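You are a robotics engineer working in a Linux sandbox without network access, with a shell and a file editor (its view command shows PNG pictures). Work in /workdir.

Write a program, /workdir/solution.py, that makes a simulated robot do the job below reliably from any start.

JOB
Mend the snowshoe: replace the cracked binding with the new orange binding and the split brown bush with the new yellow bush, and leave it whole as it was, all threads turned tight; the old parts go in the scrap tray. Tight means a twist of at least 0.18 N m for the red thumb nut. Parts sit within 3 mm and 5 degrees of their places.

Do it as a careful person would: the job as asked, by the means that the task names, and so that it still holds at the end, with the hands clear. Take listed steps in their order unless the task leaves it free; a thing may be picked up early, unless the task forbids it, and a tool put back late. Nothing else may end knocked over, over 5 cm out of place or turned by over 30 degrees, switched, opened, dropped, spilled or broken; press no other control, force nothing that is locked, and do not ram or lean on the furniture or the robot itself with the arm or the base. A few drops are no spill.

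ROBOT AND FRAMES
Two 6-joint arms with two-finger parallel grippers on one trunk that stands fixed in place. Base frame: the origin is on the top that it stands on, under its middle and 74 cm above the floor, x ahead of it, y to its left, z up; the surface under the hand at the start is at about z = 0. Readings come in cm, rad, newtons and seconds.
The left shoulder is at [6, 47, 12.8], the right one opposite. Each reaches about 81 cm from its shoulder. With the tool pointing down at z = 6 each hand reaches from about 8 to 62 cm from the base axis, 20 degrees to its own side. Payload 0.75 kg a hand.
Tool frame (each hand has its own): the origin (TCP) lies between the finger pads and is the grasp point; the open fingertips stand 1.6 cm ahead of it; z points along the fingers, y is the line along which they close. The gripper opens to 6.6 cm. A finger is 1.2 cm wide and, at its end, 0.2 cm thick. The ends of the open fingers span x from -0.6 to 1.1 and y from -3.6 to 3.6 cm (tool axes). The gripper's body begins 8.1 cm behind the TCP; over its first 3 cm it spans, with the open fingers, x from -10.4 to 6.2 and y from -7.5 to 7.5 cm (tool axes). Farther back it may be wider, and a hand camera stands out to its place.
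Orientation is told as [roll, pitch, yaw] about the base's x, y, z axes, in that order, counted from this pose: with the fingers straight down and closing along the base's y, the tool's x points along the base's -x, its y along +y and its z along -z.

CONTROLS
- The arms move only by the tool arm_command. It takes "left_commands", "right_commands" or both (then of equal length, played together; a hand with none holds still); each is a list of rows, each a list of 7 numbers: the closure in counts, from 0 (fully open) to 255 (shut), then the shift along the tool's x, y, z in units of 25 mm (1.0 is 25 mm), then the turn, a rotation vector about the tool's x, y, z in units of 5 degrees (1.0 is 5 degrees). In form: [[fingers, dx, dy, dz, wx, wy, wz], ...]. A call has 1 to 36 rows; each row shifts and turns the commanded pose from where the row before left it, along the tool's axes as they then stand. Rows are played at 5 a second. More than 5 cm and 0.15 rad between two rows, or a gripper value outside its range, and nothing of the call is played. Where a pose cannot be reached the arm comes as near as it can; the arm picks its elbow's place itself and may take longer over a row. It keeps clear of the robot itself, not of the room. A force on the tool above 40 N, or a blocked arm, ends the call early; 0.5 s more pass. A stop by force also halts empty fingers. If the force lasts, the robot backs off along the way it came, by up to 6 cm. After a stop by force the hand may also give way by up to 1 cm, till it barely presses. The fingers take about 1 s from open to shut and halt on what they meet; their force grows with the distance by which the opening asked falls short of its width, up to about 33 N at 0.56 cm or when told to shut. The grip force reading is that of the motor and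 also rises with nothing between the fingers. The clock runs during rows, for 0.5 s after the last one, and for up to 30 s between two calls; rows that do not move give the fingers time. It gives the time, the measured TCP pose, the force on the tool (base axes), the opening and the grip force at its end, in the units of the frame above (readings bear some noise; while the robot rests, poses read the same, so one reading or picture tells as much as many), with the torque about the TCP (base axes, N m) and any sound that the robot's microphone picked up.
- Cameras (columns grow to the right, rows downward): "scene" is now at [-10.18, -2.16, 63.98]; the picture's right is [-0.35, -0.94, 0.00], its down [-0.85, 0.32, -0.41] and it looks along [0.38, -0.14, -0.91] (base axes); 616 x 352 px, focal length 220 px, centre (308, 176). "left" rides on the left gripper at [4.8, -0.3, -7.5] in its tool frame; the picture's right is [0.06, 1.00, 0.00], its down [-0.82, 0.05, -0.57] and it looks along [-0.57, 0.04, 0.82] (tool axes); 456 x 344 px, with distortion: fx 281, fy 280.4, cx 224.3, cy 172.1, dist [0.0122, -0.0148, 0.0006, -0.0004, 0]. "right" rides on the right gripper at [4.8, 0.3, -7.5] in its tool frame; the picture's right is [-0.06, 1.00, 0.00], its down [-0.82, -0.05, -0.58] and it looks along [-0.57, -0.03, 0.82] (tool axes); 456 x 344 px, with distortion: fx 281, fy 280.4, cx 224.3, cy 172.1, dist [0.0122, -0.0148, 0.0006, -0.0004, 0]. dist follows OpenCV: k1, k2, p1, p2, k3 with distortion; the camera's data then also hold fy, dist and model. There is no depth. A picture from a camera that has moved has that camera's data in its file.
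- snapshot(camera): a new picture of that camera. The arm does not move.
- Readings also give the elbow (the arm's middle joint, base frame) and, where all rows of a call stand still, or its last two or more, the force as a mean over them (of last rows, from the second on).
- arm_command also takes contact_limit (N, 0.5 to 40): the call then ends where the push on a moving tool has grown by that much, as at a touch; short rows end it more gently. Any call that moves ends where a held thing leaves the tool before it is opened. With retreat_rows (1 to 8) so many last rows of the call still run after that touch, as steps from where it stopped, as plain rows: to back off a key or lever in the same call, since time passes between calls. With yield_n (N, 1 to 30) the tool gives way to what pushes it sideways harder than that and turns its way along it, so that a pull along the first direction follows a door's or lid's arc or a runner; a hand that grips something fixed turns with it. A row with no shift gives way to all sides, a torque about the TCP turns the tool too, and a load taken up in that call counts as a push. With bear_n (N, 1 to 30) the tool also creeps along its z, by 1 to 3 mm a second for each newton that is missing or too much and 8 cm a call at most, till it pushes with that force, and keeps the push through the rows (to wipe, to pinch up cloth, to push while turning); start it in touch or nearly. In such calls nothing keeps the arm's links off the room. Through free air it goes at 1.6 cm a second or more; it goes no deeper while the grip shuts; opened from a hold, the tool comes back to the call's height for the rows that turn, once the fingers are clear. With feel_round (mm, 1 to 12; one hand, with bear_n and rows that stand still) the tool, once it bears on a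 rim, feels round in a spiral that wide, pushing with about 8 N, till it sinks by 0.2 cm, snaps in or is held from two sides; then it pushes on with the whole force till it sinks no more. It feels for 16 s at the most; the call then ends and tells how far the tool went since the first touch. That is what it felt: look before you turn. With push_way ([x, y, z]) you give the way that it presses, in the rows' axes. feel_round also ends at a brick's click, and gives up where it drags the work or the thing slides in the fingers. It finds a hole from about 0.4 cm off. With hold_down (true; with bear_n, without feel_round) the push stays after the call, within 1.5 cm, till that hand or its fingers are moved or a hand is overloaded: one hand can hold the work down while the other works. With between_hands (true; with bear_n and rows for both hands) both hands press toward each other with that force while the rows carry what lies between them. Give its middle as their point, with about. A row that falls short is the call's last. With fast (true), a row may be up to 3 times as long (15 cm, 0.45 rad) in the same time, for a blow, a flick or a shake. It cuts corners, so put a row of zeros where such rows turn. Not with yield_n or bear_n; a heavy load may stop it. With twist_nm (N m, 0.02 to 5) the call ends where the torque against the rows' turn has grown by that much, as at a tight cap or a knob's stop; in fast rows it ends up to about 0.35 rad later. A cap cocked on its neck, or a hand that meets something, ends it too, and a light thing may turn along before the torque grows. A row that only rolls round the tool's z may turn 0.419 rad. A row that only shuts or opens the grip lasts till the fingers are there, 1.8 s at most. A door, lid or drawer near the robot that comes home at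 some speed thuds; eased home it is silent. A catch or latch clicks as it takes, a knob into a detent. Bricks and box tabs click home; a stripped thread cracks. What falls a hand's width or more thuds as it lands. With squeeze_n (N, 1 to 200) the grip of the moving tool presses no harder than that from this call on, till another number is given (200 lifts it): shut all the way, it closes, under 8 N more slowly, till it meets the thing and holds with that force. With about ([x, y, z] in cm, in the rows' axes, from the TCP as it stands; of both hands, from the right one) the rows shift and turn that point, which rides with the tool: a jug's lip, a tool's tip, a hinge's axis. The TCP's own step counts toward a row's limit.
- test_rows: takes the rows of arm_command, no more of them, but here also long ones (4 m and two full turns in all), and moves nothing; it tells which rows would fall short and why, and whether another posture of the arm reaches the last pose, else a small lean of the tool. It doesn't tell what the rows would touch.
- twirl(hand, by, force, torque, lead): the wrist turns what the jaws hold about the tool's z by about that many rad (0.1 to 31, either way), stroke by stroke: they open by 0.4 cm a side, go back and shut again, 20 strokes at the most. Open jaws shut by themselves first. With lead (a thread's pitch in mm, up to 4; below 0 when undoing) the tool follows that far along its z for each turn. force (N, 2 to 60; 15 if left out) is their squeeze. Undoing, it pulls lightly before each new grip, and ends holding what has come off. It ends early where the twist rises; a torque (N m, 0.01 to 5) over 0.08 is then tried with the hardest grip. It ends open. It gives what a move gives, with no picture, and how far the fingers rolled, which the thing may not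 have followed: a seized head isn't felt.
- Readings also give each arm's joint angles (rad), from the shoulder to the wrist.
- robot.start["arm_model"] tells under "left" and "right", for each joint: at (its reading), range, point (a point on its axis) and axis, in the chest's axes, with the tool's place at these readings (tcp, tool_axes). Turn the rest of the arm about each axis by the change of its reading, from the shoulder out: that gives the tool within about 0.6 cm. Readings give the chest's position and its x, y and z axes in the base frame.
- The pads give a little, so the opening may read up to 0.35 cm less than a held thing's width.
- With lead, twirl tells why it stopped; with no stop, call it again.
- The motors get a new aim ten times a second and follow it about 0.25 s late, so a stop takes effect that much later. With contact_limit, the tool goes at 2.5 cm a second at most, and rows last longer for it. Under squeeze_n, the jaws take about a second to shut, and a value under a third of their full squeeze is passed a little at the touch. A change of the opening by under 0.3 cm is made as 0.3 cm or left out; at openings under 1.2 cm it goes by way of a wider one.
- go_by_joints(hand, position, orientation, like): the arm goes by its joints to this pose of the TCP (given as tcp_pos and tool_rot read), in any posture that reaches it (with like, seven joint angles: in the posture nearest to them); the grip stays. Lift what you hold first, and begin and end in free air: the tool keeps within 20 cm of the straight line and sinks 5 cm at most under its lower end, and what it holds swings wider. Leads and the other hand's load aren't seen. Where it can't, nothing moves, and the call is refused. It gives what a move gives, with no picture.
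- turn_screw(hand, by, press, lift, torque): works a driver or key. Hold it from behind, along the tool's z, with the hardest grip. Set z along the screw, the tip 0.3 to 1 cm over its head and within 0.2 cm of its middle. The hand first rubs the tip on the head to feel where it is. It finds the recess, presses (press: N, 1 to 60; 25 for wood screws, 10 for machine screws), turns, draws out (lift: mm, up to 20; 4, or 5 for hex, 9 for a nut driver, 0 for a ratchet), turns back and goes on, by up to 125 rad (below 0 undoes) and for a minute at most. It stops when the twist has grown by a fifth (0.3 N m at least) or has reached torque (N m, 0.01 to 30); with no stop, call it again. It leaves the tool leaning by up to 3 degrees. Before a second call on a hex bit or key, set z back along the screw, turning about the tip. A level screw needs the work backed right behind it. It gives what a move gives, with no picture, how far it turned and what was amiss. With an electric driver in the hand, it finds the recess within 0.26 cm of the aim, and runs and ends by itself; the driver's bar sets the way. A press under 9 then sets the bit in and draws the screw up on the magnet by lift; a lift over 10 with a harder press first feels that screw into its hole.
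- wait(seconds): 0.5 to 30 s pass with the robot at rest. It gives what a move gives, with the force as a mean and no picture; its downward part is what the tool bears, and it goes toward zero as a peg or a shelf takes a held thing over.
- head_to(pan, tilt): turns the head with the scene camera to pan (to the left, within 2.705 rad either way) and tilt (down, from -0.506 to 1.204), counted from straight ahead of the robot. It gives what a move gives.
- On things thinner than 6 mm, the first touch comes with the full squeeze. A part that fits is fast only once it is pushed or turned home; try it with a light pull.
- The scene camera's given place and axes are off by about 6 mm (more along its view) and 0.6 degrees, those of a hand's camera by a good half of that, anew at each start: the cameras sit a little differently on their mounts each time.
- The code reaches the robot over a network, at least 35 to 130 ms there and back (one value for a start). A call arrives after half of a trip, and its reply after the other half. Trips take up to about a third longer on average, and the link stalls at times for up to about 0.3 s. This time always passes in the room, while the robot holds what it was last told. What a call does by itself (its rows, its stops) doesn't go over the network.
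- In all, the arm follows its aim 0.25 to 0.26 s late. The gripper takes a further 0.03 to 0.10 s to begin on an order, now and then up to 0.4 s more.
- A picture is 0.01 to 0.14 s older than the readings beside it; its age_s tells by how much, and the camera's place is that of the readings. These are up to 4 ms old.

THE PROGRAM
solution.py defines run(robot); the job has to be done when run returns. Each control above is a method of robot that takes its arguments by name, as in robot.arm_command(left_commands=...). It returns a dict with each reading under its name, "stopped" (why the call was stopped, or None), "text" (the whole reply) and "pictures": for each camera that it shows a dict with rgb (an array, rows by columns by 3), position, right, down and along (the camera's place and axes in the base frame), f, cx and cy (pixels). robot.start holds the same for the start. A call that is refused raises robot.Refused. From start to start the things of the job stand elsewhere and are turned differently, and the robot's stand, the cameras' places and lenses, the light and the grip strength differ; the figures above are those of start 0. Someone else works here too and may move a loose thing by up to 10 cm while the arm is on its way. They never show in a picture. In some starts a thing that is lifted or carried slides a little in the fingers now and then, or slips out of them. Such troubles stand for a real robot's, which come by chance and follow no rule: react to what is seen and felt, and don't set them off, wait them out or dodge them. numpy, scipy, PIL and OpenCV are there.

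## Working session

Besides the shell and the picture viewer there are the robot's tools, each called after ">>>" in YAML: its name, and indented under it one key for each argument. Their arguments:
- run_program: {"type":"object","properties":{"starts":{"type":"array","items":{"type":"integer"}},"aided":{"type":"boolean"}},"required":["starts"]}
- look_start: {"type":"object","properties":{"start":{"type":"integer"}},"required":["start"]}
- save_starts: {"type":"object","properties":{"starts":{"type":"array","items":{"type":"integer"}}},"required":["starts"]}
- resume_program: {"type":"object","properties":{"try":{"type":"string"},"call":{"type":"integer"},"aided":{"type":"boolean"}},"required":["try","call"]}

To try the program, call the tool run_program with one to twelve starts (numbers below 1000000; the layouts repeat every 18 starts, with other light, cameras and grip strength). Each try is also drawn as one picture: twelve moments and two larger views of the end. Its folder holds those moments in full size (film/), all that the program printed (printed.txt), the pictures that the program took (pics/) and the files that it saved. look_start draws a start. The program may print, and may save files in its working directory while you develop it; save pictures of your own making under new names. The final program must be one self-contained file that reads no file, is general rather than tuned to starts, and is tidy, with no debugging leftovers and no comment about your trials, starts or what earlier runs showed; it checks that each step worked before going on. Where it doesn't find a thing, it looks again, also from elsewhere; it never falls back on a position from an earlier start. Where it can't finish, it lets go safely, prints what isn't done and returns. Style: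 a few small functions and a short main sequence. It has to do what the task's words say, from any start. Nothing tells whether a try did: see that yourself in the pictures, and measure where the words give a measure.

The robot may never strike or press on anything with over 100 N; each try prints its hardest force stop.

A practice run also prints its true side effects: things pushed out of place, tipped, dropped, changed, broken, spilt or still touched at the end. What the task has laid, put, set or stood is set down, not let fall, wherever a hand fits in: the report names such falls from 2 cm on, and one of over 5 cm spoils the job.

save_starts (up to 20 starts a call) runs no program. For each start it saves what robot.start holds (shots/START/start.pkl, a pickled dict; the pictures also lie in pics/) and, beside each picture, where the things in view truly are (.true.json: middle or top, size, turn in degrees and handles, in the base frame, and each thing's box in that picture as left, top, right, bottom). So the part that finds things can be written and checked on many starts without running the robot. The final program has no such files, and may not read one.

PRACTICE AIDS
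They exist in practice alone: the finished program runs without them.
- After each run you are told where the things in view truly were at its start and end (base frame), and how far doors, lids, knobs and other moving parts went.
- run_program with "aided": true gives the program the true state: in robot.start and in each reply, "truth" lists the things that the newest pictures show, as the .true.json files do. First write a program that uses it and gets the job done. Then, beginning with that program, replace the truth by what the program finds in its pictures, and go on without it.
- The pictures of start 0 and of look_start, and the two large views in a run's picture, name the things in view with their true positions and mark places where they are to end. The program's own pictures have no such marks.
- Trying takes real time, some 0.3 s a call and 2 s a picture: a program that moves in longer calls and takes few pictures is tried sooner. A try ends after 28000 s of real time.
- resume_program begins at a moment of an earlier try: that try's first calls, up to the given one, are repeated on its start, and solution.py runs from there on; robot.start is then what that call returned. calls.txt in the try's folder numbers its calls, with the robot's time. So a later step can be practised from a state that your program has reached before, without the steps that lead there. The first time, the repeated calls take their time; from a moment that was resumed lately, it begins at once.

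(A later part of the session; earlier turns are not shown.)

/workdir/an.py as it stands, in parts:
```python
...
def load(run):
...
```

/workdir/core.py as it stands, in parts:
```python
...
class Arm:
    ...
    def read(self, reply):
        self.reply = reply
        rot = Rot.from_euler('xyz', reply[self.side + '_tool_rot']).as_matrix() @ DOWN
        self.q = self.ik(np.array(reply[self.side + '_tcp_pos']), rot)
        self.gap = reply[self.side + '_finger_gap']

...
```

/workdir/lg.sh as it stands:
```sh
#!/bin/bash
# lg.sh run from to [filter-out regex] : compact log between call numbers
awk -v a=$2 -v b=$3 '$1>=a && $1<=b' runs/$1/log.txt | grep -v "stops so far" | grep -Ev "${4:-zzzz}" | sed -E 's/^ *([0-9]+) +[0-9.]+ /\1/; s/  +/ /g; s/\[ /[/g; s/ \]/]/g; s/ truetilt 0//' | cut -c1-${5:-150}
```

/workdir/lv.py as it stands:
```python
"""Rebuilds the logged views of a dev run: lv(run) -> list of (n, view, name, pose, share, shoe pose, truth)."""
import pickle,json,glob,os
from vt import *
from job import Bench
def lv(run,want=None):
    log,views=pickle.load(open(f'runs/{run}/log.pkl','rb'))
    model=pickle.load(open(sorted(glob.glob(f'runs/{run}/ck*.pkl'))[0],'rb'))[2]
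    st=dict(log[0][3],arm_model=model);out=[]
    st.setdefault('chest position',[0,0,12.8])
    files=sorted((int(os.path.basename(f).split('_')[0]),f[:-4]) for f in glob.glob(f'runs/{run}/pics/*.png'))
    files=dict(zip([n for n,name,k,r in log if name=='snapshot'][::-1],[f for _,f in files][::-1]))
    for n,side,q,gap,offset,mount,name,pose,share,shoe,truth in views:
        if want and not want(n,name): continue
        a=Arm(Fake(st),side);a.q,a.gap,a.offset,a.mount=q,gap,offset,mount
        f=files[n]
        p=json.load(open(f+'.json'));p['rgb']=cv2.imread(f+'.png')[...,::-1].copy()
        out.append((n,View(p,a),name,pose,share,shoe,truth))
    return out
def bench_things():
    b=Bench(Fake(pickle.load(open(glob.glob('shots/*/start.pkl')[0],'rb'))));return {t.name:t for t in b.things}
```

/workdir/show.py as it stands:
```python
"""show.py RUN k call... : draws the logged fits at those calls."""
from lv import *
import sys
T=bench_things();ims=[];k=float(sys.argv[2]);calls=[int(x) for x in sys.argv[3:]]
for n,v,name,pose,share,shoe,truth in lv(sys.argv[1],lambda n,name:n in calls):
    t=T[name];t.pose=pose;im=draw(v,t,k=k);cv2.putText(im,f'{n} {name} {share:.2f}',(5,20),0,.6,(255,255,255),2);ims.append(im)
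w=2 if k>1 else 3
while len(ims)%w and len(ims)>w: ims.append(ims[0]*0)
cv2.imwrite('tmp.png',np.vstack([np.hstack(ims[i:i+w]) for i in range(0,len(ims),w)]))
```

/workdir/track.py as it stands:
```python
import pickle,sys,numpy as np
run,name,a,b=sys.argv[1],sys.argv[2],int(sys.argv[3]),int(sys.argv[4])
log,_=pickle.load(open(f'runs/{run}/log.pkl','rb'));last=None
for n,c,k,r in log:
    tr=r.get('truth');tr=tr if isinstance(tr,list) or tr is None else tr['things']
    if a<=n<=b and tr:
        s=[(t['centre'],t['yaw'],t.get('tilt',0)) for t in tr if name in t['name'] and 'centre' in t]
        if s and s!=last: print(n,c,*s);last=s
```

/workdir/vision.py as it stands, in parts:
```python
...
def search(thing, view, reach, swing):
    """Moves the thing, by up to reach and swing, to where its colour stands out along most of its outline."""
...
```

```bash
cd /workdir && ./lg.sh 037_start222 505 575 'search|fit snowshoe' 230
```

```text
505 mv r [44.7 -19.48 11.1] tilt[-2.1 -0.4] q5=0.55 e=[1 -38 -10 -3 2 4] Fz=-10.0 Tz=0.04 gap=4.56 miss [-0.9 -0.3 1.]
506 mv r [44.89 -19.36 11.19] tilt[-1.9 -0.3] q5=0.56 e=[1 0 -6 -3 -6 2] Fz=-3.6 Tz=0.02 gap=4.56 miss [1. 0.9 0.5]
507 fit nut 0.93 [44.47 -19.49 4.25] [-0.1 -0.1 2.] err [6.7 2.1 0.]
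507 sight_shoe right
508 mv r [30.55 -20.24 13.05] tilt[-0. 0.1] q5=0.78 e=[4 -25 1 -3 -3 5] Fz=1.8 Tz=0.05 gap=4.56 miss [-1. -3. 0.5]
510 pin_shoe
510 sight_shoe right
511 mv r [30.65 -20.07 13.] tilt[0.2 -0.] q5=0.79 e=[2 4 -13 2 6 2] Fz=-5.8 Tz=0.05 gap=6.57 miss [-0.3 -1.9 -0.]
513 mv r [44.42 -19.31 10.87] tilt[-0.2 -0.2] q5=-2.91 e=[-3 0 -8 3 2 -6] Fz=-3.6 Tz=-0.06 gap=6.57 miss [-0.6 1.6 -1.3]
515 mv r [44.53 -19.34 6.32] tilt[0.1 0.] q5=-2.92 e=[-3 1 8 3 -4 5] Fz=6.9 Tz=0.05 gap=4.56 miss [0.5 1.3 -0.3]
516 mv r [44.45 -19.45 5.38] tilt[-0. -0.1] q5=-2.92 e=[-2 2 6 3 -5 4] Fz=7.2 Tz=-0.02 gap=4.56 miss [-0.4 0.2 0.3]
518 fit nut 0.80 [44.55 -19.45 4.15] [0. 0. 1.7] err [7.5 2.5 -1.]
519 mv r [44.65 -19.38 5.88] tilt[-0.1 -0.1] q5=-2.91 e=[-1 -39 -6 -3 1 -2] Fz=-9.3 Tz=0.02 gap=3.66 miss [0.9 0.6 0.8]
520 mv r [44.63 -19.54 5.96] tilt[0.4 0.1] q5=-2.92 e=[0 -36 4 1 -3 -3] Fz=0.3 Tz=-0.09 gap=3.66 miss [0.8 -0.9 1.7]
521 mv r [44.53 -19.45 5.66] tilt[-0.1 0.] q5=-2.92 e=[2 2 -11 2 5 -5] Fz=-1.6 Tz=0.0 gap=3.66 miss [-0.2 -0.1 -1.4]
523 shut r [44.54 -19.45 5.65] tilt[0. 0.1] q5=-2.92 e=[0 -17 -4 1 3 1] Fz=1.2 Tz=0.04 gap=2.33
524 mv r [44.54 -19.45 5.66] tilt[0.1 -0.] q5=-2.91 e=[-1 3 8 3 -8 -2] Fz=10.0 Tz=-0.04 gap=2.33 miss [-0. 0. 1.1]
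525 roll r [44.54 -19.46 5.51] tilt[0.2 0.1] q5=2.89 e=[-1 4 2 3 1 7] Fz=5.8 Tz=0.07 gap=2.33
527 roll r [44.53 -19.54 5.24] tilt[-0.2 -0.1] q5=-2.90 e=[1 -3 4 1 -3 1] Fz=4.4 Tz=0.0 gap=3.6
528 fit nut 0.89 [44.58 -19.43 4.09] [0. 0. 1.7] err [7.8 3.7 -0.6]
529 mv r [44.58 -19.6 5.95] tilt[0.3 -0.] q5=-2.90 e=[3 -34 -13 -1 5 -2] Fz=-3.5 Tz=-0.02 gap=3.6 miss [-0. -1.7 2.1]
530 mv r [44.45 -19.48 5.54] tilt[-0.3 -0.1] q5=-2.90 e=[2 2 -12 2 5 -4] Fz=-0.2 Tz=0.09 gap=3.6 miss [-1.3 -0.5 -2.]
531 mv r [44.54 -19.38 5.84] tilt[-0.2 -0.1] q5=-2.90 e=[1 -38 -8 -2 1 -2] Fz=-7.5 Tz=0.02 gap=3.6 miss [-0.4 0.5 1.]
533 shut r [44.61 -19.45 5.84] tilt[0. -0.3] q5=-2.90 e=[0 -17 -2 5 1 -1] Fz=0.4 Tz=0.03 gap=2.48
534 mv r [44.62 -19.45 5.86] tilt[-0. -0.2] q5=-2.91 e=[1 4 7 3 -6 1] Fz=13.2 Tz=-0.08 gap=2.48 miss [0.1 -0. 1.1]
535 roll r [44.78 -19.35 5.76] tilt[0.4 0.] q5=2.90 e=[1 2 7 3 3 2] Fz=3.6 Tz=0.04 gap=2.48
537 roll r [44.51 -19.39 5.15] tilt[-0.5 -0.3] q5=-2.89 e=[0 -9 3 -2 2 -10] Fz=0.9 Tz=-0.04 gap=3.56
538 fit nut 0.87 [44.76 -19.37 4.] [0. 0. 1.7] err [7.6 3.3 -1.5]
539 mv r [44.86 -19.32 5.6] tilt[0.2 -0.1] q5=-2.89 e=[-2 -39 -8 -1 4 -8] Fz=-9.0 Tz=-0.04 gap=3.56 miss [1. 0.6 -0.5]
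541 shut r [44.89 -19.31 5.62] tilt[0.3 -0.] q5=-2.88 e=[0 -17 -3 -1 3 -9] Fz=-0.3 Tz=-0.01 gap=2.39
542 mv r [44.9 -19.31 5.63] tilt[0.3 -0.] q5=-2.88 e=[1 3 8 -1 -7 -8] Fz=14.6 Tz=-0.09 gap=2.39 miss [0.1 -0. 1.1]
543 roll r [45.05 -19.21 5.5] tilt[0.8 0.1] q5=2.89 e=[-1 2 6 3 5 5] Fz=3.1 Tz=0.08 gap=2.36
545 roll r [44.81 -19.3 5.09] tilt[0. -0.] q5=-2.90 e=[0 -4 0 -3 3 -3] Fz=3.7 Tz=-0.05 gap=3.66
546 fit nut 0.73 [45. -19.33 3.89] [0. 0. 1.7] err [8. 2.7 -1.6]
547 mv r [45.1 -19.27 5.55] tilt[0.3 0.1] q5=-2.90 e=[-2 -38 -9 -2 6 -2] Fz=-8.7 Tz=0.09 gap=3.66 miss [1. 0.6 0.]
549 shut r [45.21 -19.29 5.65] tilt[0.3 0.2] q5=-2.89 e=[2 -18 1 -2 -1 -4] Fz=0.1 Tz=0.01 gap=2.33
550 mv r [45.21 -19.29 5.66] tilt[0.4 0.3] q5=-2.89 e=[2 5 5 -1 -4 -4] Fz=8.8 Tz=0.04 gap=2.33 miss [0. -0. 1.1]
551 roll r [45.25 -19.13 5.52] tilt[0.7 0.3] q5=2.90 e=[-1 2 5 1 3 5] Fz=5.5 Tz=0.02 gap=2.33
553 !! stopped in row 6 (right hand): the force on the tool passed its limit at 294 N (the readings are from after the stop); the commanded pose is now the measured one
553 roll r [41.84 -21.36 5.22] tilt[-8.4 -5.6] q5=1.50 e=[0 0 0 0 0 0] Fz=-5.4 Tz=0.03 gap=6.6
554 fit nut 0.00 [45. -19.33 3.89] [0. 0. 1.7] err [28. 14.7 -0.6]
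554 raised Missed('the nut is not between the fingers')
554 put_aside right
555 screw_on nut
555 find right nut
556 mv r [41.74 -21.32 12.54] tilt[-7.3 -4.9] q5=1.51 e=[-2 -25 -8 0 2 1] Fz=-10.0 Tz=0.06 gap=4.5 miss [0.1 0.9 15.4]
557 mv r [39.12 -23.43 15.82] tilt[0.7 0.] q5=-0.01 e=[-4 -26 8 0 -9 -5] Fz=3.7 Tz=-0.03 gap=4.5 miss [-1.7 -0.4 8.2]
559 fit nut 1.00 [42.3 -21.01 3.92] [0. 0. 1.7] err [7. 2.9 -0.3]
560 mv r [36.53 -25.04 15.14] tilt[0.3 0.5] q5=-0.01 e=[2 -27 3 1 -1 -3] Fz=1.3 Tz=-0.01 gap=6.6 miss [-0.8 0.5 1.4]
561 fit nut 0.96 [42.3 -21. 3.9] [0. 0. 1.7] err [7. 3. -0.5]
561 mount nut
561 pin_shoe
561 sight_shoe right
562 mv r [30.81 -19.94 13.28] tilt[0.2 -0.] q5=0.78 e=[3 -28 8 -1 -7 4] Fz=3.9 Tz=0.05 gap=6.6 miss [1.2 -0.6 2.8]
564 mv r [28.56 -20.86 12.93] tilt[-0.2 -0.3] q5=0.87 e=[4 -28 5 3 -5 4] Fz=2.8 Tz=0.06 gap=6.6 miss [0.7 -1.8 -0.7]
566 mv l [38.32 2.42 12.71] tilt[2. -3.] q5=-2.54 e=[0 -30 -13 1 4 -3] Fz=-8.1 Tz=-0.02 gap=4.5 miss [-0.2 0.6 17.1]
567 mv l [36.83 1.07 10.93] tilt[0.3 -0.1] q5=-2.51 e=[0 6 -18 1 10 4] Fz=-5.9 Tz=0.02 gap=4.5 miss [-1.9 -0.6 -0.7]
569 mv l [37.09 1.3 3.83] tilt[-0.1 0.1] q5=-2.51 e=[1 4 4 -2 -4 0] Fz=3.0 Tz=0.0 gap=4.5 miss [0.7 1.7 -0.2]
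570 mv l [37.13 1.15 3.01] tilt[0.2 -0.1] q5=-2.51 e=[-4 11 16 2 -19 -2] Fz=16.3 Tz=-0.08 gap=4.53 miss [1.1 0.1 7.6]
570 sight_shoe right
571 mv r [28.41 -20.67 13.05] tilt[-0.3 0.2] q5=0.87 e=[3 -27 -10 0 -5 4] Fz=-7.4 Tz=0.05 gap=6.6 miss [-0.9 0. 0.5]
572 find right nut
573 mv r [36.59 -24.79 15.02] tilt[0.2 -0.1] q5=-0.01 e=[-5 0 -8 -1 4 -6] Fz=-5.5 Tz=0.0 gap=6.6 miss [-0.2 2.9 0.2]
574 fit nut 0.98 [42.26 -21.02 3.97] [0. 0. 1.7] err [6.6 2.8 0.2]
574 unscrew nut
574 pin_shoe
574 sight_shoe right
575 mv r [28.49 -20.67 12.96] tilt[-0.3 0.2] q5=0.87 e=[3 -28 5 0 -4 4] Fz=1.6 Tz=0.05 gap=6.6 miss [-0.1 -0. -0.4]
```

```bash
cd /workdir && ./lg.sh 037_start230 540 612 'search|fit snowshoe' 230
```

```text
541 shut r [42.32 -6.63 6.16] tilt[-0.3 -0.1] q5=-2.95 e=[0 -20 0 -2 -7 0] Fz=3.8 Tz=0.01 gap=2.48
542 mv r [42.29 -6.67 6.07] tilt[-0.5 -0.1] q5=-2.95 e=[0 3 7 -3 -7 1] Fz=3.1 Tz=-0.02 gap=2.48 miss [-0.3 -0.4 0.1]
543 roll r [42.32 -6.73 5.96] tilt[-0.5 -0.3] q5=2.89 e=[1 0 7 -1 -9 14] Fz=1.8 Tz=0.08 gap=2.48
545 roll r [42.32 -6.84 5.5] tilt[-0.6 -0.9] q5=-2.89 e=[0 -7 4 3 -7 -5] Fz=2.2 Tz=0.03 gap=3.57
546 fit nut 0.87 [42.34 -6.61 4.3] [0. 0. -2.9] err [-0.6 -3.1 0.5]
547 mv r [42.33 -6.59 5.89] tilt[-0. -0.2] q5=-2.90 e=[2 -45 7 3 -5 -1] Fz=-0.3 Tz=0.02 gap=3.57 miss [-0.1 0.2 -0.6]
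549 shut r [42.32 -6.65 5.89] tilt[-0.3 -0.1] q5=-2.90 e=[2 -21 -1 -4 -3 1] Fz=0.4 Tz=0.0 gap=2.39
550 mv r [42.33 -6.64 5.88] tilt[-0. -0.3] q5=-2.90 e=[0 4 8 1 -6 2] Fz=11.1 Tz=0.05 gap=2.37 miss [0.1 0.1 1.]
551 roll r [42.31 -6.63 5.79] tilt[-0.2 -0.3] q5=2.89 e=[0 1 9 0 -6 6] Fz=1.3 Tz=0.05 gap=2.33
553 roll r [42.16 -6.81 5.15] tilt[-0.9 -0.9] q5=-2.90 e=[1 -7 3 -2 -8 -4] Fz=1.0 Tz=-0.02 gap=3.63
554 fit nut 1.00 [42.3 -6.62 4.19] [0. 0. -2.9] err [-1. -3.2 0.4]
555 mv r [42.3 -6.65 5.78] tilt[0. -0.1] q5=-2.90 e=[0 -44 5 0 -4 -3] Fz=0.3 Tz=-0.02 gap=3.63 miss [-0. -0.3 -0.6]
557 shut r [42.29 -6.7 5.72] tilt[-0.1 -0.1] q5=-2.90 e=[1 -19 -6 -2 2 0] Fz=2.1 Tz=-0.01 gap=2.44
558 mv r [42.29 -6.71 5.71] tilt[-0.1 -0.1] q5=-2.90 e=[1 4 7 -2 -6 0] Fz=2.4 Tz=-0.04 gap=2.44 miss [-0. -0.1 0.9]
559 roll r [42.3 -6.74 5.62] tilt[0. -0.2] q5=2.89 e=[1 3 6 1 -6 6] Fz=4.6 Tz=0.03 gap=2.42
561 roll r [42.26 -6.73 5.04] tilt[-0.3 -0.5] q5=-2.90 e=[1 -7 4 0 0 -3] Fz=4.4 Tz=-0.08 gap=3.61
562 fit nut 0.89 [42.31 -6.63 4.11] [0. 0. -2.9] err [-0.9 -3.3 0.6]
563 mv r [42.24 -6.58 5.74] tilt[-0.2 -0.] q5=-2.90 e=[0 -45 -9 1 2 -2] Fz=-9.7 Tz=-0.02 gap=3.61 miss [-0.7 0.5 -0.2]
565 shut r [42.34 -6.66 5.74] tilt[-0.2 -0.] q5=-2.90 e=[2 -21 -2 0 0 2] Fz=-0.1 Tz=-0.06 gap=2.48
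566 mv r [42.35 -6.66 5.72] tilt[-0.2 -0.] q5=-2.90 e=[2 3 8 0 -6 0] Fz=15.6 Tz=0.04 gap=2.48 miss [0.1 -0. 0.8]
567 roll r [42.31 -6.69 5.6] tilt[-0.2 -0.] q5=2.89 e=[2 4 2 0 -2 11] Fz=9.1 Tz=0.07 gap=2.48
569 roll r [42.21 -6.78 5.13] tilt[-0.6 -0.5] q5=-2.89 e=[2 -3 -2 0 -1 -12] Fz=2.3 Tz=-0.08 gap=3.67
570 fit nut 0.91 [42.26 -6.67 4.01] [0. 0. -2.9] err [-0.4 -3.7 0.6]
571 mv r [42.32 -6.71 5.69] tilt[0.2 -0.2] q5=-2.89 e=[2 -43 6 -1 -4 -9] Fz=0.2 Tz=-0.05 gap=3.67 miss [0.6 -0.4 0.3]
573 shut r [42.28 -6.71 5.66] tilt[0. -0.] q5=-2.89 e=[1 -19 -5 -4 2 2] Fz=1.3 Tz=0.0 gap=2.31
574 mv r [42.28 -6.71 5.64] tilt[0.2 0.1] q5=-2.89 e=[1 6 3 -3 -1 -1] Fz=4.6 Tz=-0.02 gap=2.31 miss [0. -0. 0.8]
575 roll r [42.3 -6.73 5.52] tilt[0.1 -0.1] q5=2.90 e=[1 1 7 -2 -5 3] Fz=9.3 Tz=0.09 gap=2.31
577 roll r [42.23 -6.76 5.18] tilt[0. -0.2] q5=-2.89 e=[0 0 -3 -3 5 -9] Fz=4.7 Tz=-0.06 gap=3.59
578 fit nut 0.76 [42.37 -6.64 3.94] [0. 0. -2.9] err [-0.3 -3.4 0.9]
579 mv r [42.34 -6.64 5.42] tilt[-0.1 -0.] q5=-2.89 e=[-2 2 -12 2 5 -6] Fz=-2.8 Tz=0.0 gap=3.59 miss [-0.4 -0. -1.7]
581 shut r [42.5 -6.61 5.6] tilt[0.1 0.2] q5=-2.90 e=[2 -20 3 0 -1 2] Fz=3.6 Tz=0.02 gap=2.44
582 mv r [42.51 -6.61 5.59] tilt[0.1 0.1] q5=-2.89 e=[2 3 9 1 -7 -1] Fz=5.4 Tz=-0.04 gap=2.42 miss [0.1 -0. 0.9]
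583 roll r [42.54 -6.48 5.47] tilt[0.3 0.3] q5=2.90 e=[0 0 9 1 -1 1] Fz=8.7 Tz=0.04 gap=2.33
585 !! stopped in row 13 (right hand): the arm was blocked (hand on something outside); the commanded pose is now the measured one
585 roll r [43.27 -7.4 5.23] tilt[0.3 -0.3] q5=-1.31 e=[0 0 0 0 0 0] Fz=-3.2 Tz=-0.01 gap=3.63
586 fit nut 0.00 [42.37 -6.64 3.94] [0. 0. -2.9] err [-38.3 -24.4 1.9]
586 raised Missed('the nut is not between the fingers')
586 put_aside right
587 screw_on nut
587 find right nut
588 mv r [43.36 -7.49 11.79] tilt[0.8 0.4] q5=-1.28 e=[3 -37 -11 -1 4 -8] Fz=-9.6 Tz=0.0 gap=4.54 miss [0.4 -0.5 7.9]
589 mv r [37.9 -11.8 15.2] tilt[0.3 0.8] q5=-0.04 e=[4 -36 6 0 0 1] Fz=2.9 Tz=0.03 gap=4.54 miss [2.1 0.3 2.]
591 fit nut 0.89 [46.78 -4.12 3.4] [0. 0. -2.9] err [1.8 -1.2 -3.5]
592 mv r [41.93 -9.37 14.96] tilt[0.3 0.] q5=-0.04 e=[-2 7 -18 -1 9 -5] Fz=-8.2 Tz=-0.02 gap=6.59 miss [-0.3 -1.8 -0.4]
593 fit nut 0.87 [46.69 -4.27 3.52] [0. 0. -2.9] err [0.9 -2.7 -2.3]
593 mount nut
593 pin_shoe
593 sight_shoe right
594 mv r [28.58 -5.92 13.29] tilt[-0.1 -0.2] q5=1.07 e=[2 -38 10 2 -9 3] Fz=3.1 Tz=-0.02 gap=6.59 miss [-0.1 -0.3 2.9]
596 mv r [28.55 -5.9 13.09] tilt[0.1 0.2] q5=1.08 e=[1 -34 5 2 -3 -4] Fz=1.2 Tz=-0.03 gap=6.59 miss [-0.4 -0.1 0.9]
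598 mv r [33.35 -8.37 12.98] tilt[-0.1 0.2] q5=0.61 e=[-1 3 -11 -1 5 -3] Fz=-5.1 Tz=0.0 gap=6.59 miss [0.1 0.1 -0.2]
599 drag_shoe [26. -25.62 0. 0. 0. 0.3]
600 mv l [37.39 15.2 11.54] tilt[0.9 -2.1] q5=-2.31 e=[-1 -31 -10 3 4 -2] Fz=-8.7 Tz=-0.04 gap=4.49 miss [0.2 -0.3 5.4]
601 mv l [33.78 46.96 24.85] tilt[-0. -0.2] q5=-0.01 e=[1 -20 4 4 3 3] Fz=4.4 Tz=0.03 gap=4.49 miss [-2.2 -0.4 0.5]
601 grasp right orange binding
601 sight_shoe right
602 mv r [33.35 -8.49 12.97] tilt[-0. -0.3] q5=0.61 e=[-3 -39 7 -1 2 -4] Fz=-0.6 Tz=-0.02 gap=6.59 miss [-0. -0.3 -0.3]
604 mv r [39.82 -0.84 10.78] tilt[-0. -0.2] q5=0.59 e=[-3 -7 5 3 -3 -3] Fz=-6.3 Tz=-0.04 gap=6.59 miss [0.5 2.1 -2.2]
606 !! stopped in row 5 (right hand): the force on the tool passed its limit at 40 N (the readings are from after the stop); the commanded pose is now the measured one
607 mv r [39.69 -1.2 9.17] tilt[-0.3 -0.4] q5=0.60 e=[-2 4 -1 -3 -1 0] Fz=-7.5 Tz=-0.03 gap=4.49 miss [-0.9 -1.5 -3.3]
608 fit orange binding 0.32 [41.08 -6.22 1.88] [0. 0. 17.1] err [1.6 -4.8 -1.2]
609 mv r [39.98 -1. 9.06] tilt[0.7 0.7] q5=0.59 e=[-2 -43 17 0 -11 -3] Fz=3.3 Tz=-0.06 gap=4.49 miss [1.5 1.6 11.8]
611 shut r [40. -1.02 9.13] tilt[0.8 0.8] q5=0.59 e=[0 -19 -5 1 2 0] Fz=-3.2 Tz=-0.02 gap=0.0
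612 raised Missed('the jaws did not shut on the orange binding')
612 put_aside right
```

```bash
cd /workdir && python3 track.py 037_start222 "yellow bush" 500 565 | cut -c1-200; echo; python3 track.py 037_start222 "nut" 515 565 | cut -c1-200; echo; python3 track.py 037_start222 "snowshoe" 515 565 | cut -c1-200;  python3 track.py 037_start222 "orange" 515 565 | cut -c1-200; python3 show.py 037_start222 1 528 538 546 554 559 561
```

```text
500 arm_command ([43.7, -19.7, 3.1], -88.0, 0) ([32.1, -20.0, 3.1], 149.0, 0)
533 arm_command ([43.8, -19.7, 3.1], -88.0, 0) ([32.2, -20.0, 3.1], 149.0, 0)
535 arm_command ([43.9, -19.6, 3.1], -88.0, 0) ([32.4, -20.1, 3.1], 150.0, 0)
541 arm_command ([44.0, -19.6, 3.1], -88.0, 0) ([32.4, -20.1, 3.1], 150.0, 0)
543 arm_command ([44.2, -19.6, 3.1], -87.0, 0) ([32.6, -20.1, 3.1], 150.0, 0)
551 arm_command ([44.3, -19.6, 3.1], -87.0, 0) ([32.7, -20.1, 3.1], 150.0, 0)
553 arm_command ([45.3, -22.0, 2.8], 120.0, 11) ([30.1, -20.9, 3.1], 145.0, 0)
554 snapshot ([47.0, -21.6, 1.8], 105.0, 98) ([30.1, -20.9, 3.1], 145.0, 0)
555 arm_command ([48.7, -20.7, 0.6], 82.0, 180) ([29.6, -20.9, 3.1], 144.0, 0)
556 arm_command ([48.7, -20.7, 0.6], 82.0, 180) ([29.5, -21.0, 3.1], 143.0, 0)

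515 arm_command ([43.8, -19.7, 5.0], 176.0, 0) ([32.2, -20.0, 4.4], 160.0, 0)
525 arm_command ([43.8, -19.8, 4.9], -156.0, 0) ([32.2, -20.0, 4.4], 160.0, 0)
533 arm_command ([43.8, -19.8, 4.9], -155.0, 0) ([32.2, -20.0, 4.4], 160.0, 0)
534 arm_command ([43.8, -19.7, 4.9], -155.0, 0) ([32.2, -20.0, 4.4], 160.0, 0)
535 arm_command ([44.0, -19.7, 4.9], -127.0, 0) ([32.4, -20.0, 4.4], 161.0, 0)
543 arm_command ([44.2, -19.6, 4.8], -100.0, 0) ([32.6, -20.1, 4.4], 161.0, 0)
549 arm_command ([44.2, -19.6, 4.8], -99.0, 0) ([32.6, -20.1, 4.4], 161.0, 0)
551 arm_command ([44.3, -19.6, 4.7], -68.0, 0) ([32.7, -20.1, 4.4], 161.0, 0)
553 arm_command ([42.2, -20.8, 4.7], 64.0, 0) ([30.6, -20.8, 4.4], 161.0, 0)
555 arm_command ([41.7, -21.1, 4.7], 63.0, 0) ([30.1, -20.9, 4.4], 159.0, 0)
556 arm_command ([41.6, -21.3, 4.7], 62.0, 0) ([30.0, -20.9, 4.4], 159.0, 0)

515 arm_command ([37.9, -15.2, 2.5], -89.0, 0) ([68.6, -14.8, 13.3], -92.0, 0)
525 arm_command ([37.9, -15.3, 2.5], -89.0, 0) ([68.6, -14.8, 13.3], -92.0, 0)
534 arm_command ([37.9, -15.2, 2.5], -89.0, 0) ([68.6, -14.8, 13.3], -92.0, 0)
535 arm_command ([38.0, -15.2, 2.5], -88.0, 0) ([68.6, -14.8, 13.3], -92.0, 0)
542 arm_command ([38.1, -15.2, 2.5], -88.0, 0) ([68.6, -14.8, 13.3], -92.0, 0)
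543 arm_command ([38.2, -15.2, 2.5], -88.0, 0) ([68.6, -14.8, 13.3], -92.0, 0)
551 arm_command ([38.3, -15.2, 2.5], -87.0, 0) ([68.6, -14.8, 13.3], -92.0, 0)
553 arm_command ([36.4, -16.1, 2.5], -90.0, 0) ([68.6, -14.8, 13.3], -92.0, 0)
555 arm_command ([36.0, -16.4, 2.5], -91.0, 0) ([68.6, -14.8, 13.3], -92.0, 0)
556 arm_command ([35.9, -16.4, 2.5], -92.0, 0) ([68.6, -14.8, 13.3], -92.0, 0)
515 arm_command ([38.0, -16.3, 4.7], -89.0, 0)
535 arm_command ([38.2, -16.3, 4.7], -88.0, 0)
543 arm_command ([38.4, -16.3, 4.7], -88.0, 0)
551 arm_command ([38.5, -16.3, 4.7], -87.0, 0)
553 arm_command ([36.3, -17.3, 4.7], -90.0, 0)
555 arm_command ([35.9, -17.5, 4.7], -91.0, 0)
556 arm_command ([35.8, -17.6, 4.7], -91.0, 0)
```

View /workdir/tmp.png

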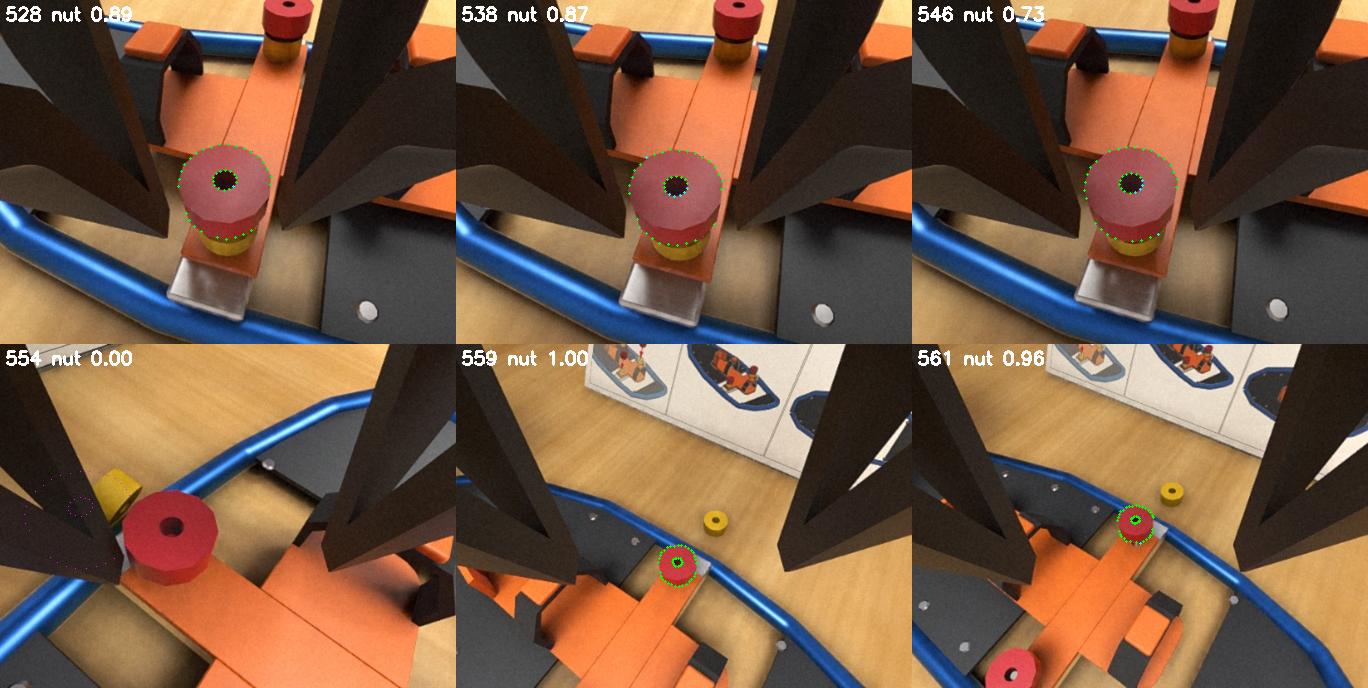

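```bash
cd /workdir && cat > raw.py <<'E'
import pickle,sys,numpy as np
run,a,b=sys.argv[1],int(sys.argv[2]),int(sys.argv[3])
log,_=pickle.load(open(f'runs/{run}/log.pkl','rb'))
for n,c,k,r in log:
    if a<=n<=b:
        print(n,c,{x:(len(y),np.round(y[0],3).tolist()) if isinstance(y,list) else y for x,y in k.items()})
        print('   ',r['time_s'],*[r.get('right_'+x) for x in('tcp_pos','tool_rot','contact_force','ft_torque','finger_gap','finger_force')],r.get('left_tcp_pos'),r.get('left_contact_force'),r.get('sound'),r.get('sounds'))
E
python3 raw.py 037_start222 549 553; python3 raw.py 037_start230 583 585; for n in "yellow bush" nut "blue snowshoe"; do python3 track.py 037_start230 "$n" 575 590 | cut -c1-200; done; ls runs/037_start222 runs/037_start222/film; cat runs/037_start222/printed.txt
```

```text
549 arm_command {'right_commands': (1, [255.0, 0.0, 0.0, 0.0, 0.0, 0.0, 0.0]), 'squeeze_n': 200}
    983.5 [44.74, -19.95, 5.8] [0.047, -0.014, -2.747] [3.4, 1.6, 0.1] [-0.22, 0.22, 0.01] 2.33 32.7 [37.71, 2.55, 3.0] [5.5, -8.4, 8.1] None None
550 arm_command {'right_commands': (2, [255.0, -0.084, -0.0, 0.429, -0.056, -0.243, -0.012])}
    984.5 [44.74, -19.95, 5.81] [0.047, -0.012, -2.747] [-4.0, -3.2, 8.8] [0.27, -0.16, 0.04] 2.33 32.9 [37.71, 2.55, 3.0] [6.5, -9.0, 9.7] None None
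551 arm_command {'right_commands': (30, [255.0, -0.0, -0.0, 0.0, -0.0, -0.0, 2.291]), 'twist_nm': 0.12}
    991.9 [44.78, -19.78, 5.67] [0.039, -0.029, -2.248] [0.5, 0.4, 5.5] [-0.17, 0.08, 0.02] 2.33 33.3 [37.72, 2.55, 3.0] [-4.7, 6.7, 4.5] None None
552 arm_command {'right_commands': (1, [115.0, 0.0, 0.0, 0.0, 0.0, 0.0, 0.0]), 'squeeze_n': 200}
    992.8 [44.75, -19.81, 5.46] [0.037, -0.033, -2.253] [0.4, 0.1, 4.3] [0.14, -0.13, 0.04] 3.6 0.2 [37.72, 2.55, 3.0] [-4.9, 6.8, 3.9] None None
553 arm_command {'right_commands': (16, [115.0, 0.0, -0.0, 0.0, 0.0, 0.0, -4.431])}
    994.5 [41.43, -22.08, 5.48] [-0.211, -0.023, -0.86] [6.5, 4.6, -5.4] [0.18, -0.19, 0.03] 6.6 0.3 [37.84, 2.51, 3.24] [9.8, -12.3, 0.7] None None
583 arm_command {'right_commands': (30, [255.0, 0.0, -0.0, 0.0, 0.0, 0.0, 2.289]), 'twist_nm': 0.12}
    1087.7 [42.52, -5.59, 5.26] [0.021, 0.033, -2.044] [8.4, 9.7, 8.7] [-0.36, 0.15, 0.04] 2.33 33.4 [37.7, 16.16, 2.92] [2.1, -1.5, 10.5] None None
584 arm_command {'right_commands': (1, [115.0, 0.0, 0.0, 0.0, 0.0, 0.0, 0.0]), 'squeeze_n': 200}
    1088.7 [42.45, -5.7, 5.04] [0.019, 0.026, -2.049] [-7.9, -7.6, -0.1] [0.36, -0.23, 0.01] 3.63 0.1 [37.7, 16.16, 2.92] [1.9, -1.5, 11.4] None None
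585 arm_command {'right_commands': (16, [115.0, 0.0, 0.0, 0.0, -0.0, -0.0, -4.431])}
    1092.0 [43.27, -6.51, 5.02] [-0.033, 0.011, 2.147] [-10.7, -11.2, -3.2] [0.26, -0.12, -0.01] 3.63 0.1 [37.33, 15.76, 2.9] [4.1, -2.2, 3.0] None None
575 arm_command ([42.2, -7.1, 3.1], -103.0, 0) ([30.8, -5.7, 3.1], 70.0, 0)
577 arm_command ([42.2, -7.1, 3.1], -103.0, 0) ([30.9, -5.7, 3.1], 70.0, 0)
583 arm_command ([42.2, -7.2, 3.1], -103.0, 0) ([30.9, -5.7, 3.1], 70.0, 0)
585 arm_command ([46.3, -5.0, 3.1], -84.0, 0) ([35.1, -7.4, 3.1], 88.0, 0)
587 arm_command ([46.7, -4.8, 3.1], -83.0, 0) ([35.5, -7.4, 3.1], 89.0, 0)
575 arm_command ([42.3, -6.3, 4.6], -52.0, 0) ([30.8, -5.8, 4.4], 128.0, 0)
577 arm_command ([42.4, -6.3, 4.6], -52.0, 0) ([30.8, -5.8, 4.4], 129.0, 0)
581 arm_command ([42.4, -6.3, 4.6], -50.0, 0) ([30.8, -5.8, 4.4], 129.0, 0)
583 arm_command ([42.4, -6.3, 4.5], -15.0, 0) ([30.8, -5.8, 4.4], 129.0, 0)
584 arm_command ([42.4, -6.3, 4.5], -14.0, 0) ([30.8, -5.8, 4.4], 129.0, 0)
585 arm_command ([46.2, -4.2, 4.5], -103.0, 0) ([35.1, -7.5, 4.4], 147.0, 0)
587 arm_command ([46.6, -4.0, 4.5], -103.0, 0) ([35.5, -7.4, 4.4], 148.0, 0)
575 arm_command ([36.8, -1.4, 2.5], -93.0, 0)
585 arm_command ([39.4, -1.4, 2.5], -74.0, 0)
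587 arm_command ([39.6, -1.3, 2.5], -73.0, 0)
runs/037_start222:
calls.txt
ck0.pkl
ck1.pkl
ck2.pkl
ck3.pkl
ck4.pkl
ck5.pkl
ck6.pkl
ck7.pkl
film
film.png
log.pkl
log.txt
pics
printed.txt
solution.py

runs/037_start222/film:
00_0s.png
01_40s.png
02_90s.png
03_140s.png
04_201s.png
05_289s.png
06_447s.png
07_620s.png
08_809s.png
09_947s.png
10_1112s.png
11_1252s.png
Trying again: the nut is not between the fingers.
done 699 1245.1 0@0 1@39 2@170 3@236 4@279 5@314 6@371 7@693
```

```bash
cd /workdir && cat > rolls.py <<'E'
"""statistics of open-jawed return rolls: end height and offset from the nut"""
import glob,re,sys,numpy as np
for pre in sys.argv[1:]:
    Z={1:[],6:[]}
    for f in sorted(glob.glob(f'runs/{pre}*/log.txt')):
        step=0;L=open(f).read().split('\n')
        for i,l in enumerate(L):
            m=re.search(r'===== (\d)',l)
            if m: step=int(m.group(1))
            m=re.search(r'roll r \[(.*?)\].*gap=([\d.]+)',l)
            if m and float(m.group(2))>3 and step in Z:
                n=re.search(r'fit nut [\d.]+ \[(.*?)\]',L[i+1])
                if n:
                    p=np.array(m.group(1).split(),float);q=np.array(n.group(1).split(),float)
                    Z[step].append((p[2],np.linalg.norm((p-q)[:2]),q[2]))
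                    if 'stopped' in L[i-1]: print(f,L[i-1][:120],p,q)
    for s,z in Z.items():
        z=np.array(z)
        if len(z): print(pre,s,len(z),'z',np.percentile(z[:,0],[1,10,50,90]).round(2),'off',np.percentile(z[:,1],[50,90,99]).round(2))
E
python3 rolls.py 02 031 032 034 037
```

```text
02 1 384 z [4.94 5.39 5.74 6.07] off [0.11 0.21 0.31]
02 6 252 z [4.72 4.94 5.35 5.64] off [0.16 0.26 0.32]
031 1 192 z [4.88 5.37 5.74 6.04] off [0.11 0.21 0.33]
031 6 121 z [4.89 5.1  5.41 5.68] off [0.11 0.2  0.26]
032 1 48 z [5.33 5.39 5.65 5.9 ] off [0.08 0.16 0.21]
032 6 48 z [4.84 5.01 5.25 5.57] off [0.12 0.23 0.3 ]
034 1 154 z [5.15 5.38 5.67 5.98] off [0.09 0.16 0.2 ]
034 6 123 z [4.53 4.86 5.35 5.56] off [0.12 0.25 0.35]
runs/037_start222/log.txt  553  994.5    !! stopped in row 6 (right hand): the force on the tool passed its limit at 294 N (the readings are from  [ 41.84 -21.36   5.22] [ 45.   -19.33   3.89]
runs/037_start230/log.txt  585 1092.0    !! stopped in row 13 (right hand): the arm was blocked (hand on something outside); the commanded pose is [43.27 -7.4   5.23] [42.37 -6.64  3.94]
runs/037_start230/log.txt  786 1432.8    !! stopped in row 15 (right hand): the arm was blocked (hand on something outside); the commanded pose is [ 31.92 -24.15   5.26] [ 31.45 -24.02   3.79]
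037 1 168 z [5.17 5.38 5.67 5.96] off [0.08 0.16 0.23]
037 6 165 z [4.83 5.01 5.3  5.62] off [0.12 0.24 0.74]
```

```bash
cd /workdir && python3 track.py 037_start230 "yellow bush" 360 585 | cut -c1-120; python3 track.py 037_start230 "blue snowshoe" 360 585 | cut -c1-70; python3 track.py 037_start230 "yellow bush" 586 790 | cut -c1-120 | tail -8;  python3 track.py 037_start230 "nut" 740 790 | cut -c1-120 | tail -5; python3 show.py 037_start230 1 538 546 554 562 570 578
```

```text
360 arm_command ([30.8, -5.6, 3.1], 72.0, 0)
369 snapshot ([19.5, -9.8, 0.6], -92.0, 0) ([30.8, -5.6, 3.1], 72.0, 0)
376 arm_command ([19.5, -9.7, 0.6], -92.0, 0) ([30.8, -5.6, 3.1], 72.0, 0)
377 arm_command ([19.4, -9.9, 9.4], -92.0, 1) ([30.8, -5.6, 3.1], 72.0, 0)
378 arm_command ([42.1, -6.1, 9.2], -92.0, 1) ([30.8, -5.6, 3.1], 72.0, 0)
379 arm_command ([42.1, -6.0, 5.7], -92.0, 0) ([30.8, -5.6, 3.1], 72.0, 0)
381 arm_command ([42.2, -6.2, 5.6], -92.0, 1) ([30.8, -5.6, 3.1], 72.0, 0)
382 arm_command ([42.3, -6.2, 5.0], -92.0, 1) ([30.8, -5.6, 3.1], 72.0, 0)
383 arm_command ([42.3, -6.2, 4.8], -92.0, 1) ([30.8, -5.6, 3.1], 72.0, 0)
385 arm_command ([42.4, -6.2, 3.1], -92.0, 1) ([30.8, -5.6, 3.1], 72.0, 0)
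386 arm_command ([42.3, -6.3, 3.1], -92.0, 1) ([30.8, -5.6, 3.1], 72.0, 0)
387 arm_command ([42.3, -6.3, 3.1], -92.0, 0) ([30.8, -5.6, 3.1], 72.0, 0)
401 snapshot ([30.8, -5.6, 3.1], 72.0, 0)
408 snapshot ([42.3, -6.3, 3.1], -92.0, 0) ([30.8, -5.6, 3.1], 72.0, 0)
425 arm_command ([42.2, -6.7, 3.1], -103.0, 0) ([30.8, -5.6, 3.1], 70.0, 0)
430 snapshot ([30.8, -5.6, 3.1], 70.0, 0)
495 snapshot ([42.2, -6.9, 3.1], -103.0, 0) ([30.8, -5.6, 3.1], 70.0, 0)
501 snapshot ([30.8, -5.6, 3.1], 70.0, 0)
514 snapshot ([42.2, -6.9, 3.1], -103.0, 0) ([30.8, -5.6, 3.1], 70.0, 0)
518 arm_command ([42.3, -6.9, 3.1], -102.0, 0) ([30.9, -5.6, 3.1], 70.0, 0)
520 arm_command ([42.3, -6.9, 3.1], -103.0, 0) ([30.9, -5.6, 3.1], 70.0, 0)
523 arm_command ([42.3, -6.9, 3.1], -102.0, 0) ([30.9, -5.6, 3.1], 70.0, 0)
525 snapshot ([42.3, -6.9, 3.1], -103.0, 0) ([30.9, -5.6, 3.1], 70.0, 0)
526 arm_command ([42.3, -6.9, 3.1], -102.0, 0) ([30.9, -5.6, 3.1], 70.0, 0)
529 arm_command ([42.3, -6.9, 3.1], -103.0, 0) ([30.9, -5.6, 3.1], 70.0, 0)
530 snapshot ([42.3, -6.9, 3.1], -102.0, 0) ([30.9, -5.6, 3.1], 70.0, 0)
531 arm_command ([42.3, -6.9, 3.1], -103.0, 0) ([30.9, -5.6, 3.1], 70.0, 0)
532 arm_command ([42.3, -6.9, 3.1], -102.0, 0) ([30.9, -5.6, 3.1], 70.0, 0)
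534 arm_command ([42.3, -6.9, 3.1], -103.0, 0) ([30.9, -5.6, 3.1], 70.0, 0)
536 arm_command ([42.3, -6.9, 3.1], -102.0, 0) ([30.9, -5.6, 3.1], 70.0, 0)
539 arm_command ([42.3, -6.9, 3.1], -103.0, 0) ([30.9, -5.6, 3.1], 70.0, 0)
541 arm_command ([42.3, -6.9, 3.1], -102.0, 0) ([30.9, -5.6, 3.1], 70.0, 0)
543 arm_command ([42.2, -7.0, 3.1], -103.0, 0) ([30.9, -5.7, 3.1], 70.0, 0)
549 arm_command ([42.2, -7.0, 3.1], -103.0, 0) ([30.8, -5.7, 3.1], 70.0, 0)
559 arm_command ([42.2, -7.1, 3.1], -103.0, 0) ([30.8, -5.7, 3.1], 70.0, 0)
577 arm_command ([42.2, -7.1, 3.1], -103.0, 0) ([30.9, -5.7, 3.1], 70.0, 0)
583 arm_command ([42.2, -7.2, 3.1], -103.0, 0) ([30.9, -5.7, 3.1], 70.0, 0)
585 arm_command ([46.3, -5.0, 3.1], -84.0, 0) ([35.1, -7.4, 3.1], 88.0, 0)
360 arm_command ([36.7, -1.3, 2.5], -92.0, 0)
383 arm_command ([36.7, -1.3, 2.5], -93.0, 0)
425 arm_command ([36.7, -1.3, 2.5], -92.0, 0)
478 arm_command ([36.8, -1.3, 2.5], -92.0, 0)
484 arm_command ([36.7, -1.3, 2.5], -93.0, 0)
487 arm_command ([36.8, -1.3, 2.5], -92.0, 0)
488 arm_command ([36.8, -1.3, 2.5], -93.0, 0)
493 arm_command ([36.7, -1.3, 2.5], -93.0, 0)
500 arm_command ([36.7, -1.4, 2.5], -93.0, 0)
517 arm_command ([36.8, -1.3, 2.5], -92.0, 0)
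543 arm_command ([36.8, -1.4, 2.5], -93.0, 0)
585 arm_command ([39.4, -1.4, 2.5], -74.0, 0)
766 snapshot ([32.2, -25.0, 3.1], -88.0, 0) ([21.2, -28.3, 3.1], 96.0, 0)
771 arm_command ([32.2, -25.0, 3.1], -88.0, 0) ([21.2, -28.4, 3.1], 96.0, 0)
774 arm_command ([32.2, -25.1, 3.1], -88.0, 0) ([21.2, -28.4, 3.1], 96.0, 0)
784 arm_command ([32.1, -25.2, 3.1], -91.0, 0) ([21.2, -28.5, 3.1], 96.0, 0)
786 arm_command ([34.0, -21.0, 3.0], -62.0, 0) ([24.7, -28.2, 3.1], 116.0, 0)
787 snapshot ([34.0, -21.0, 3.0], -62.0, 0)
788 arm_command ([34.2, -20.9, 3.0], -62.0, 0)
789 arm_command ([34.2, -20.9, 3.1], -62.0, 0)
784 arm_command ([31.8, -23.8, 4.4], -56.0, 0) ([21.2, -28.6, 4.4], 155.0, 0)
786 arm_command ([32.9, -20.1, 4.4], -44.0, 0) ([24.7, -28.3, 4.4], 176.0, 0)
788 arm_command ([33.1, -20.0, 4.4], -44.0, 0) ([24.9, -28.2, 4.4], 176.0, 0)
789 arm_command ([33.1, -20.0, 4.4], -44.0, 1) ([24.9, -28.2, 4.4], 176.0, 0)
790 arm_command ([33.1, -20.0, 4.4], -43.0, 1) ([24.9, -28.2, 4.4], 176.0, 0)
```

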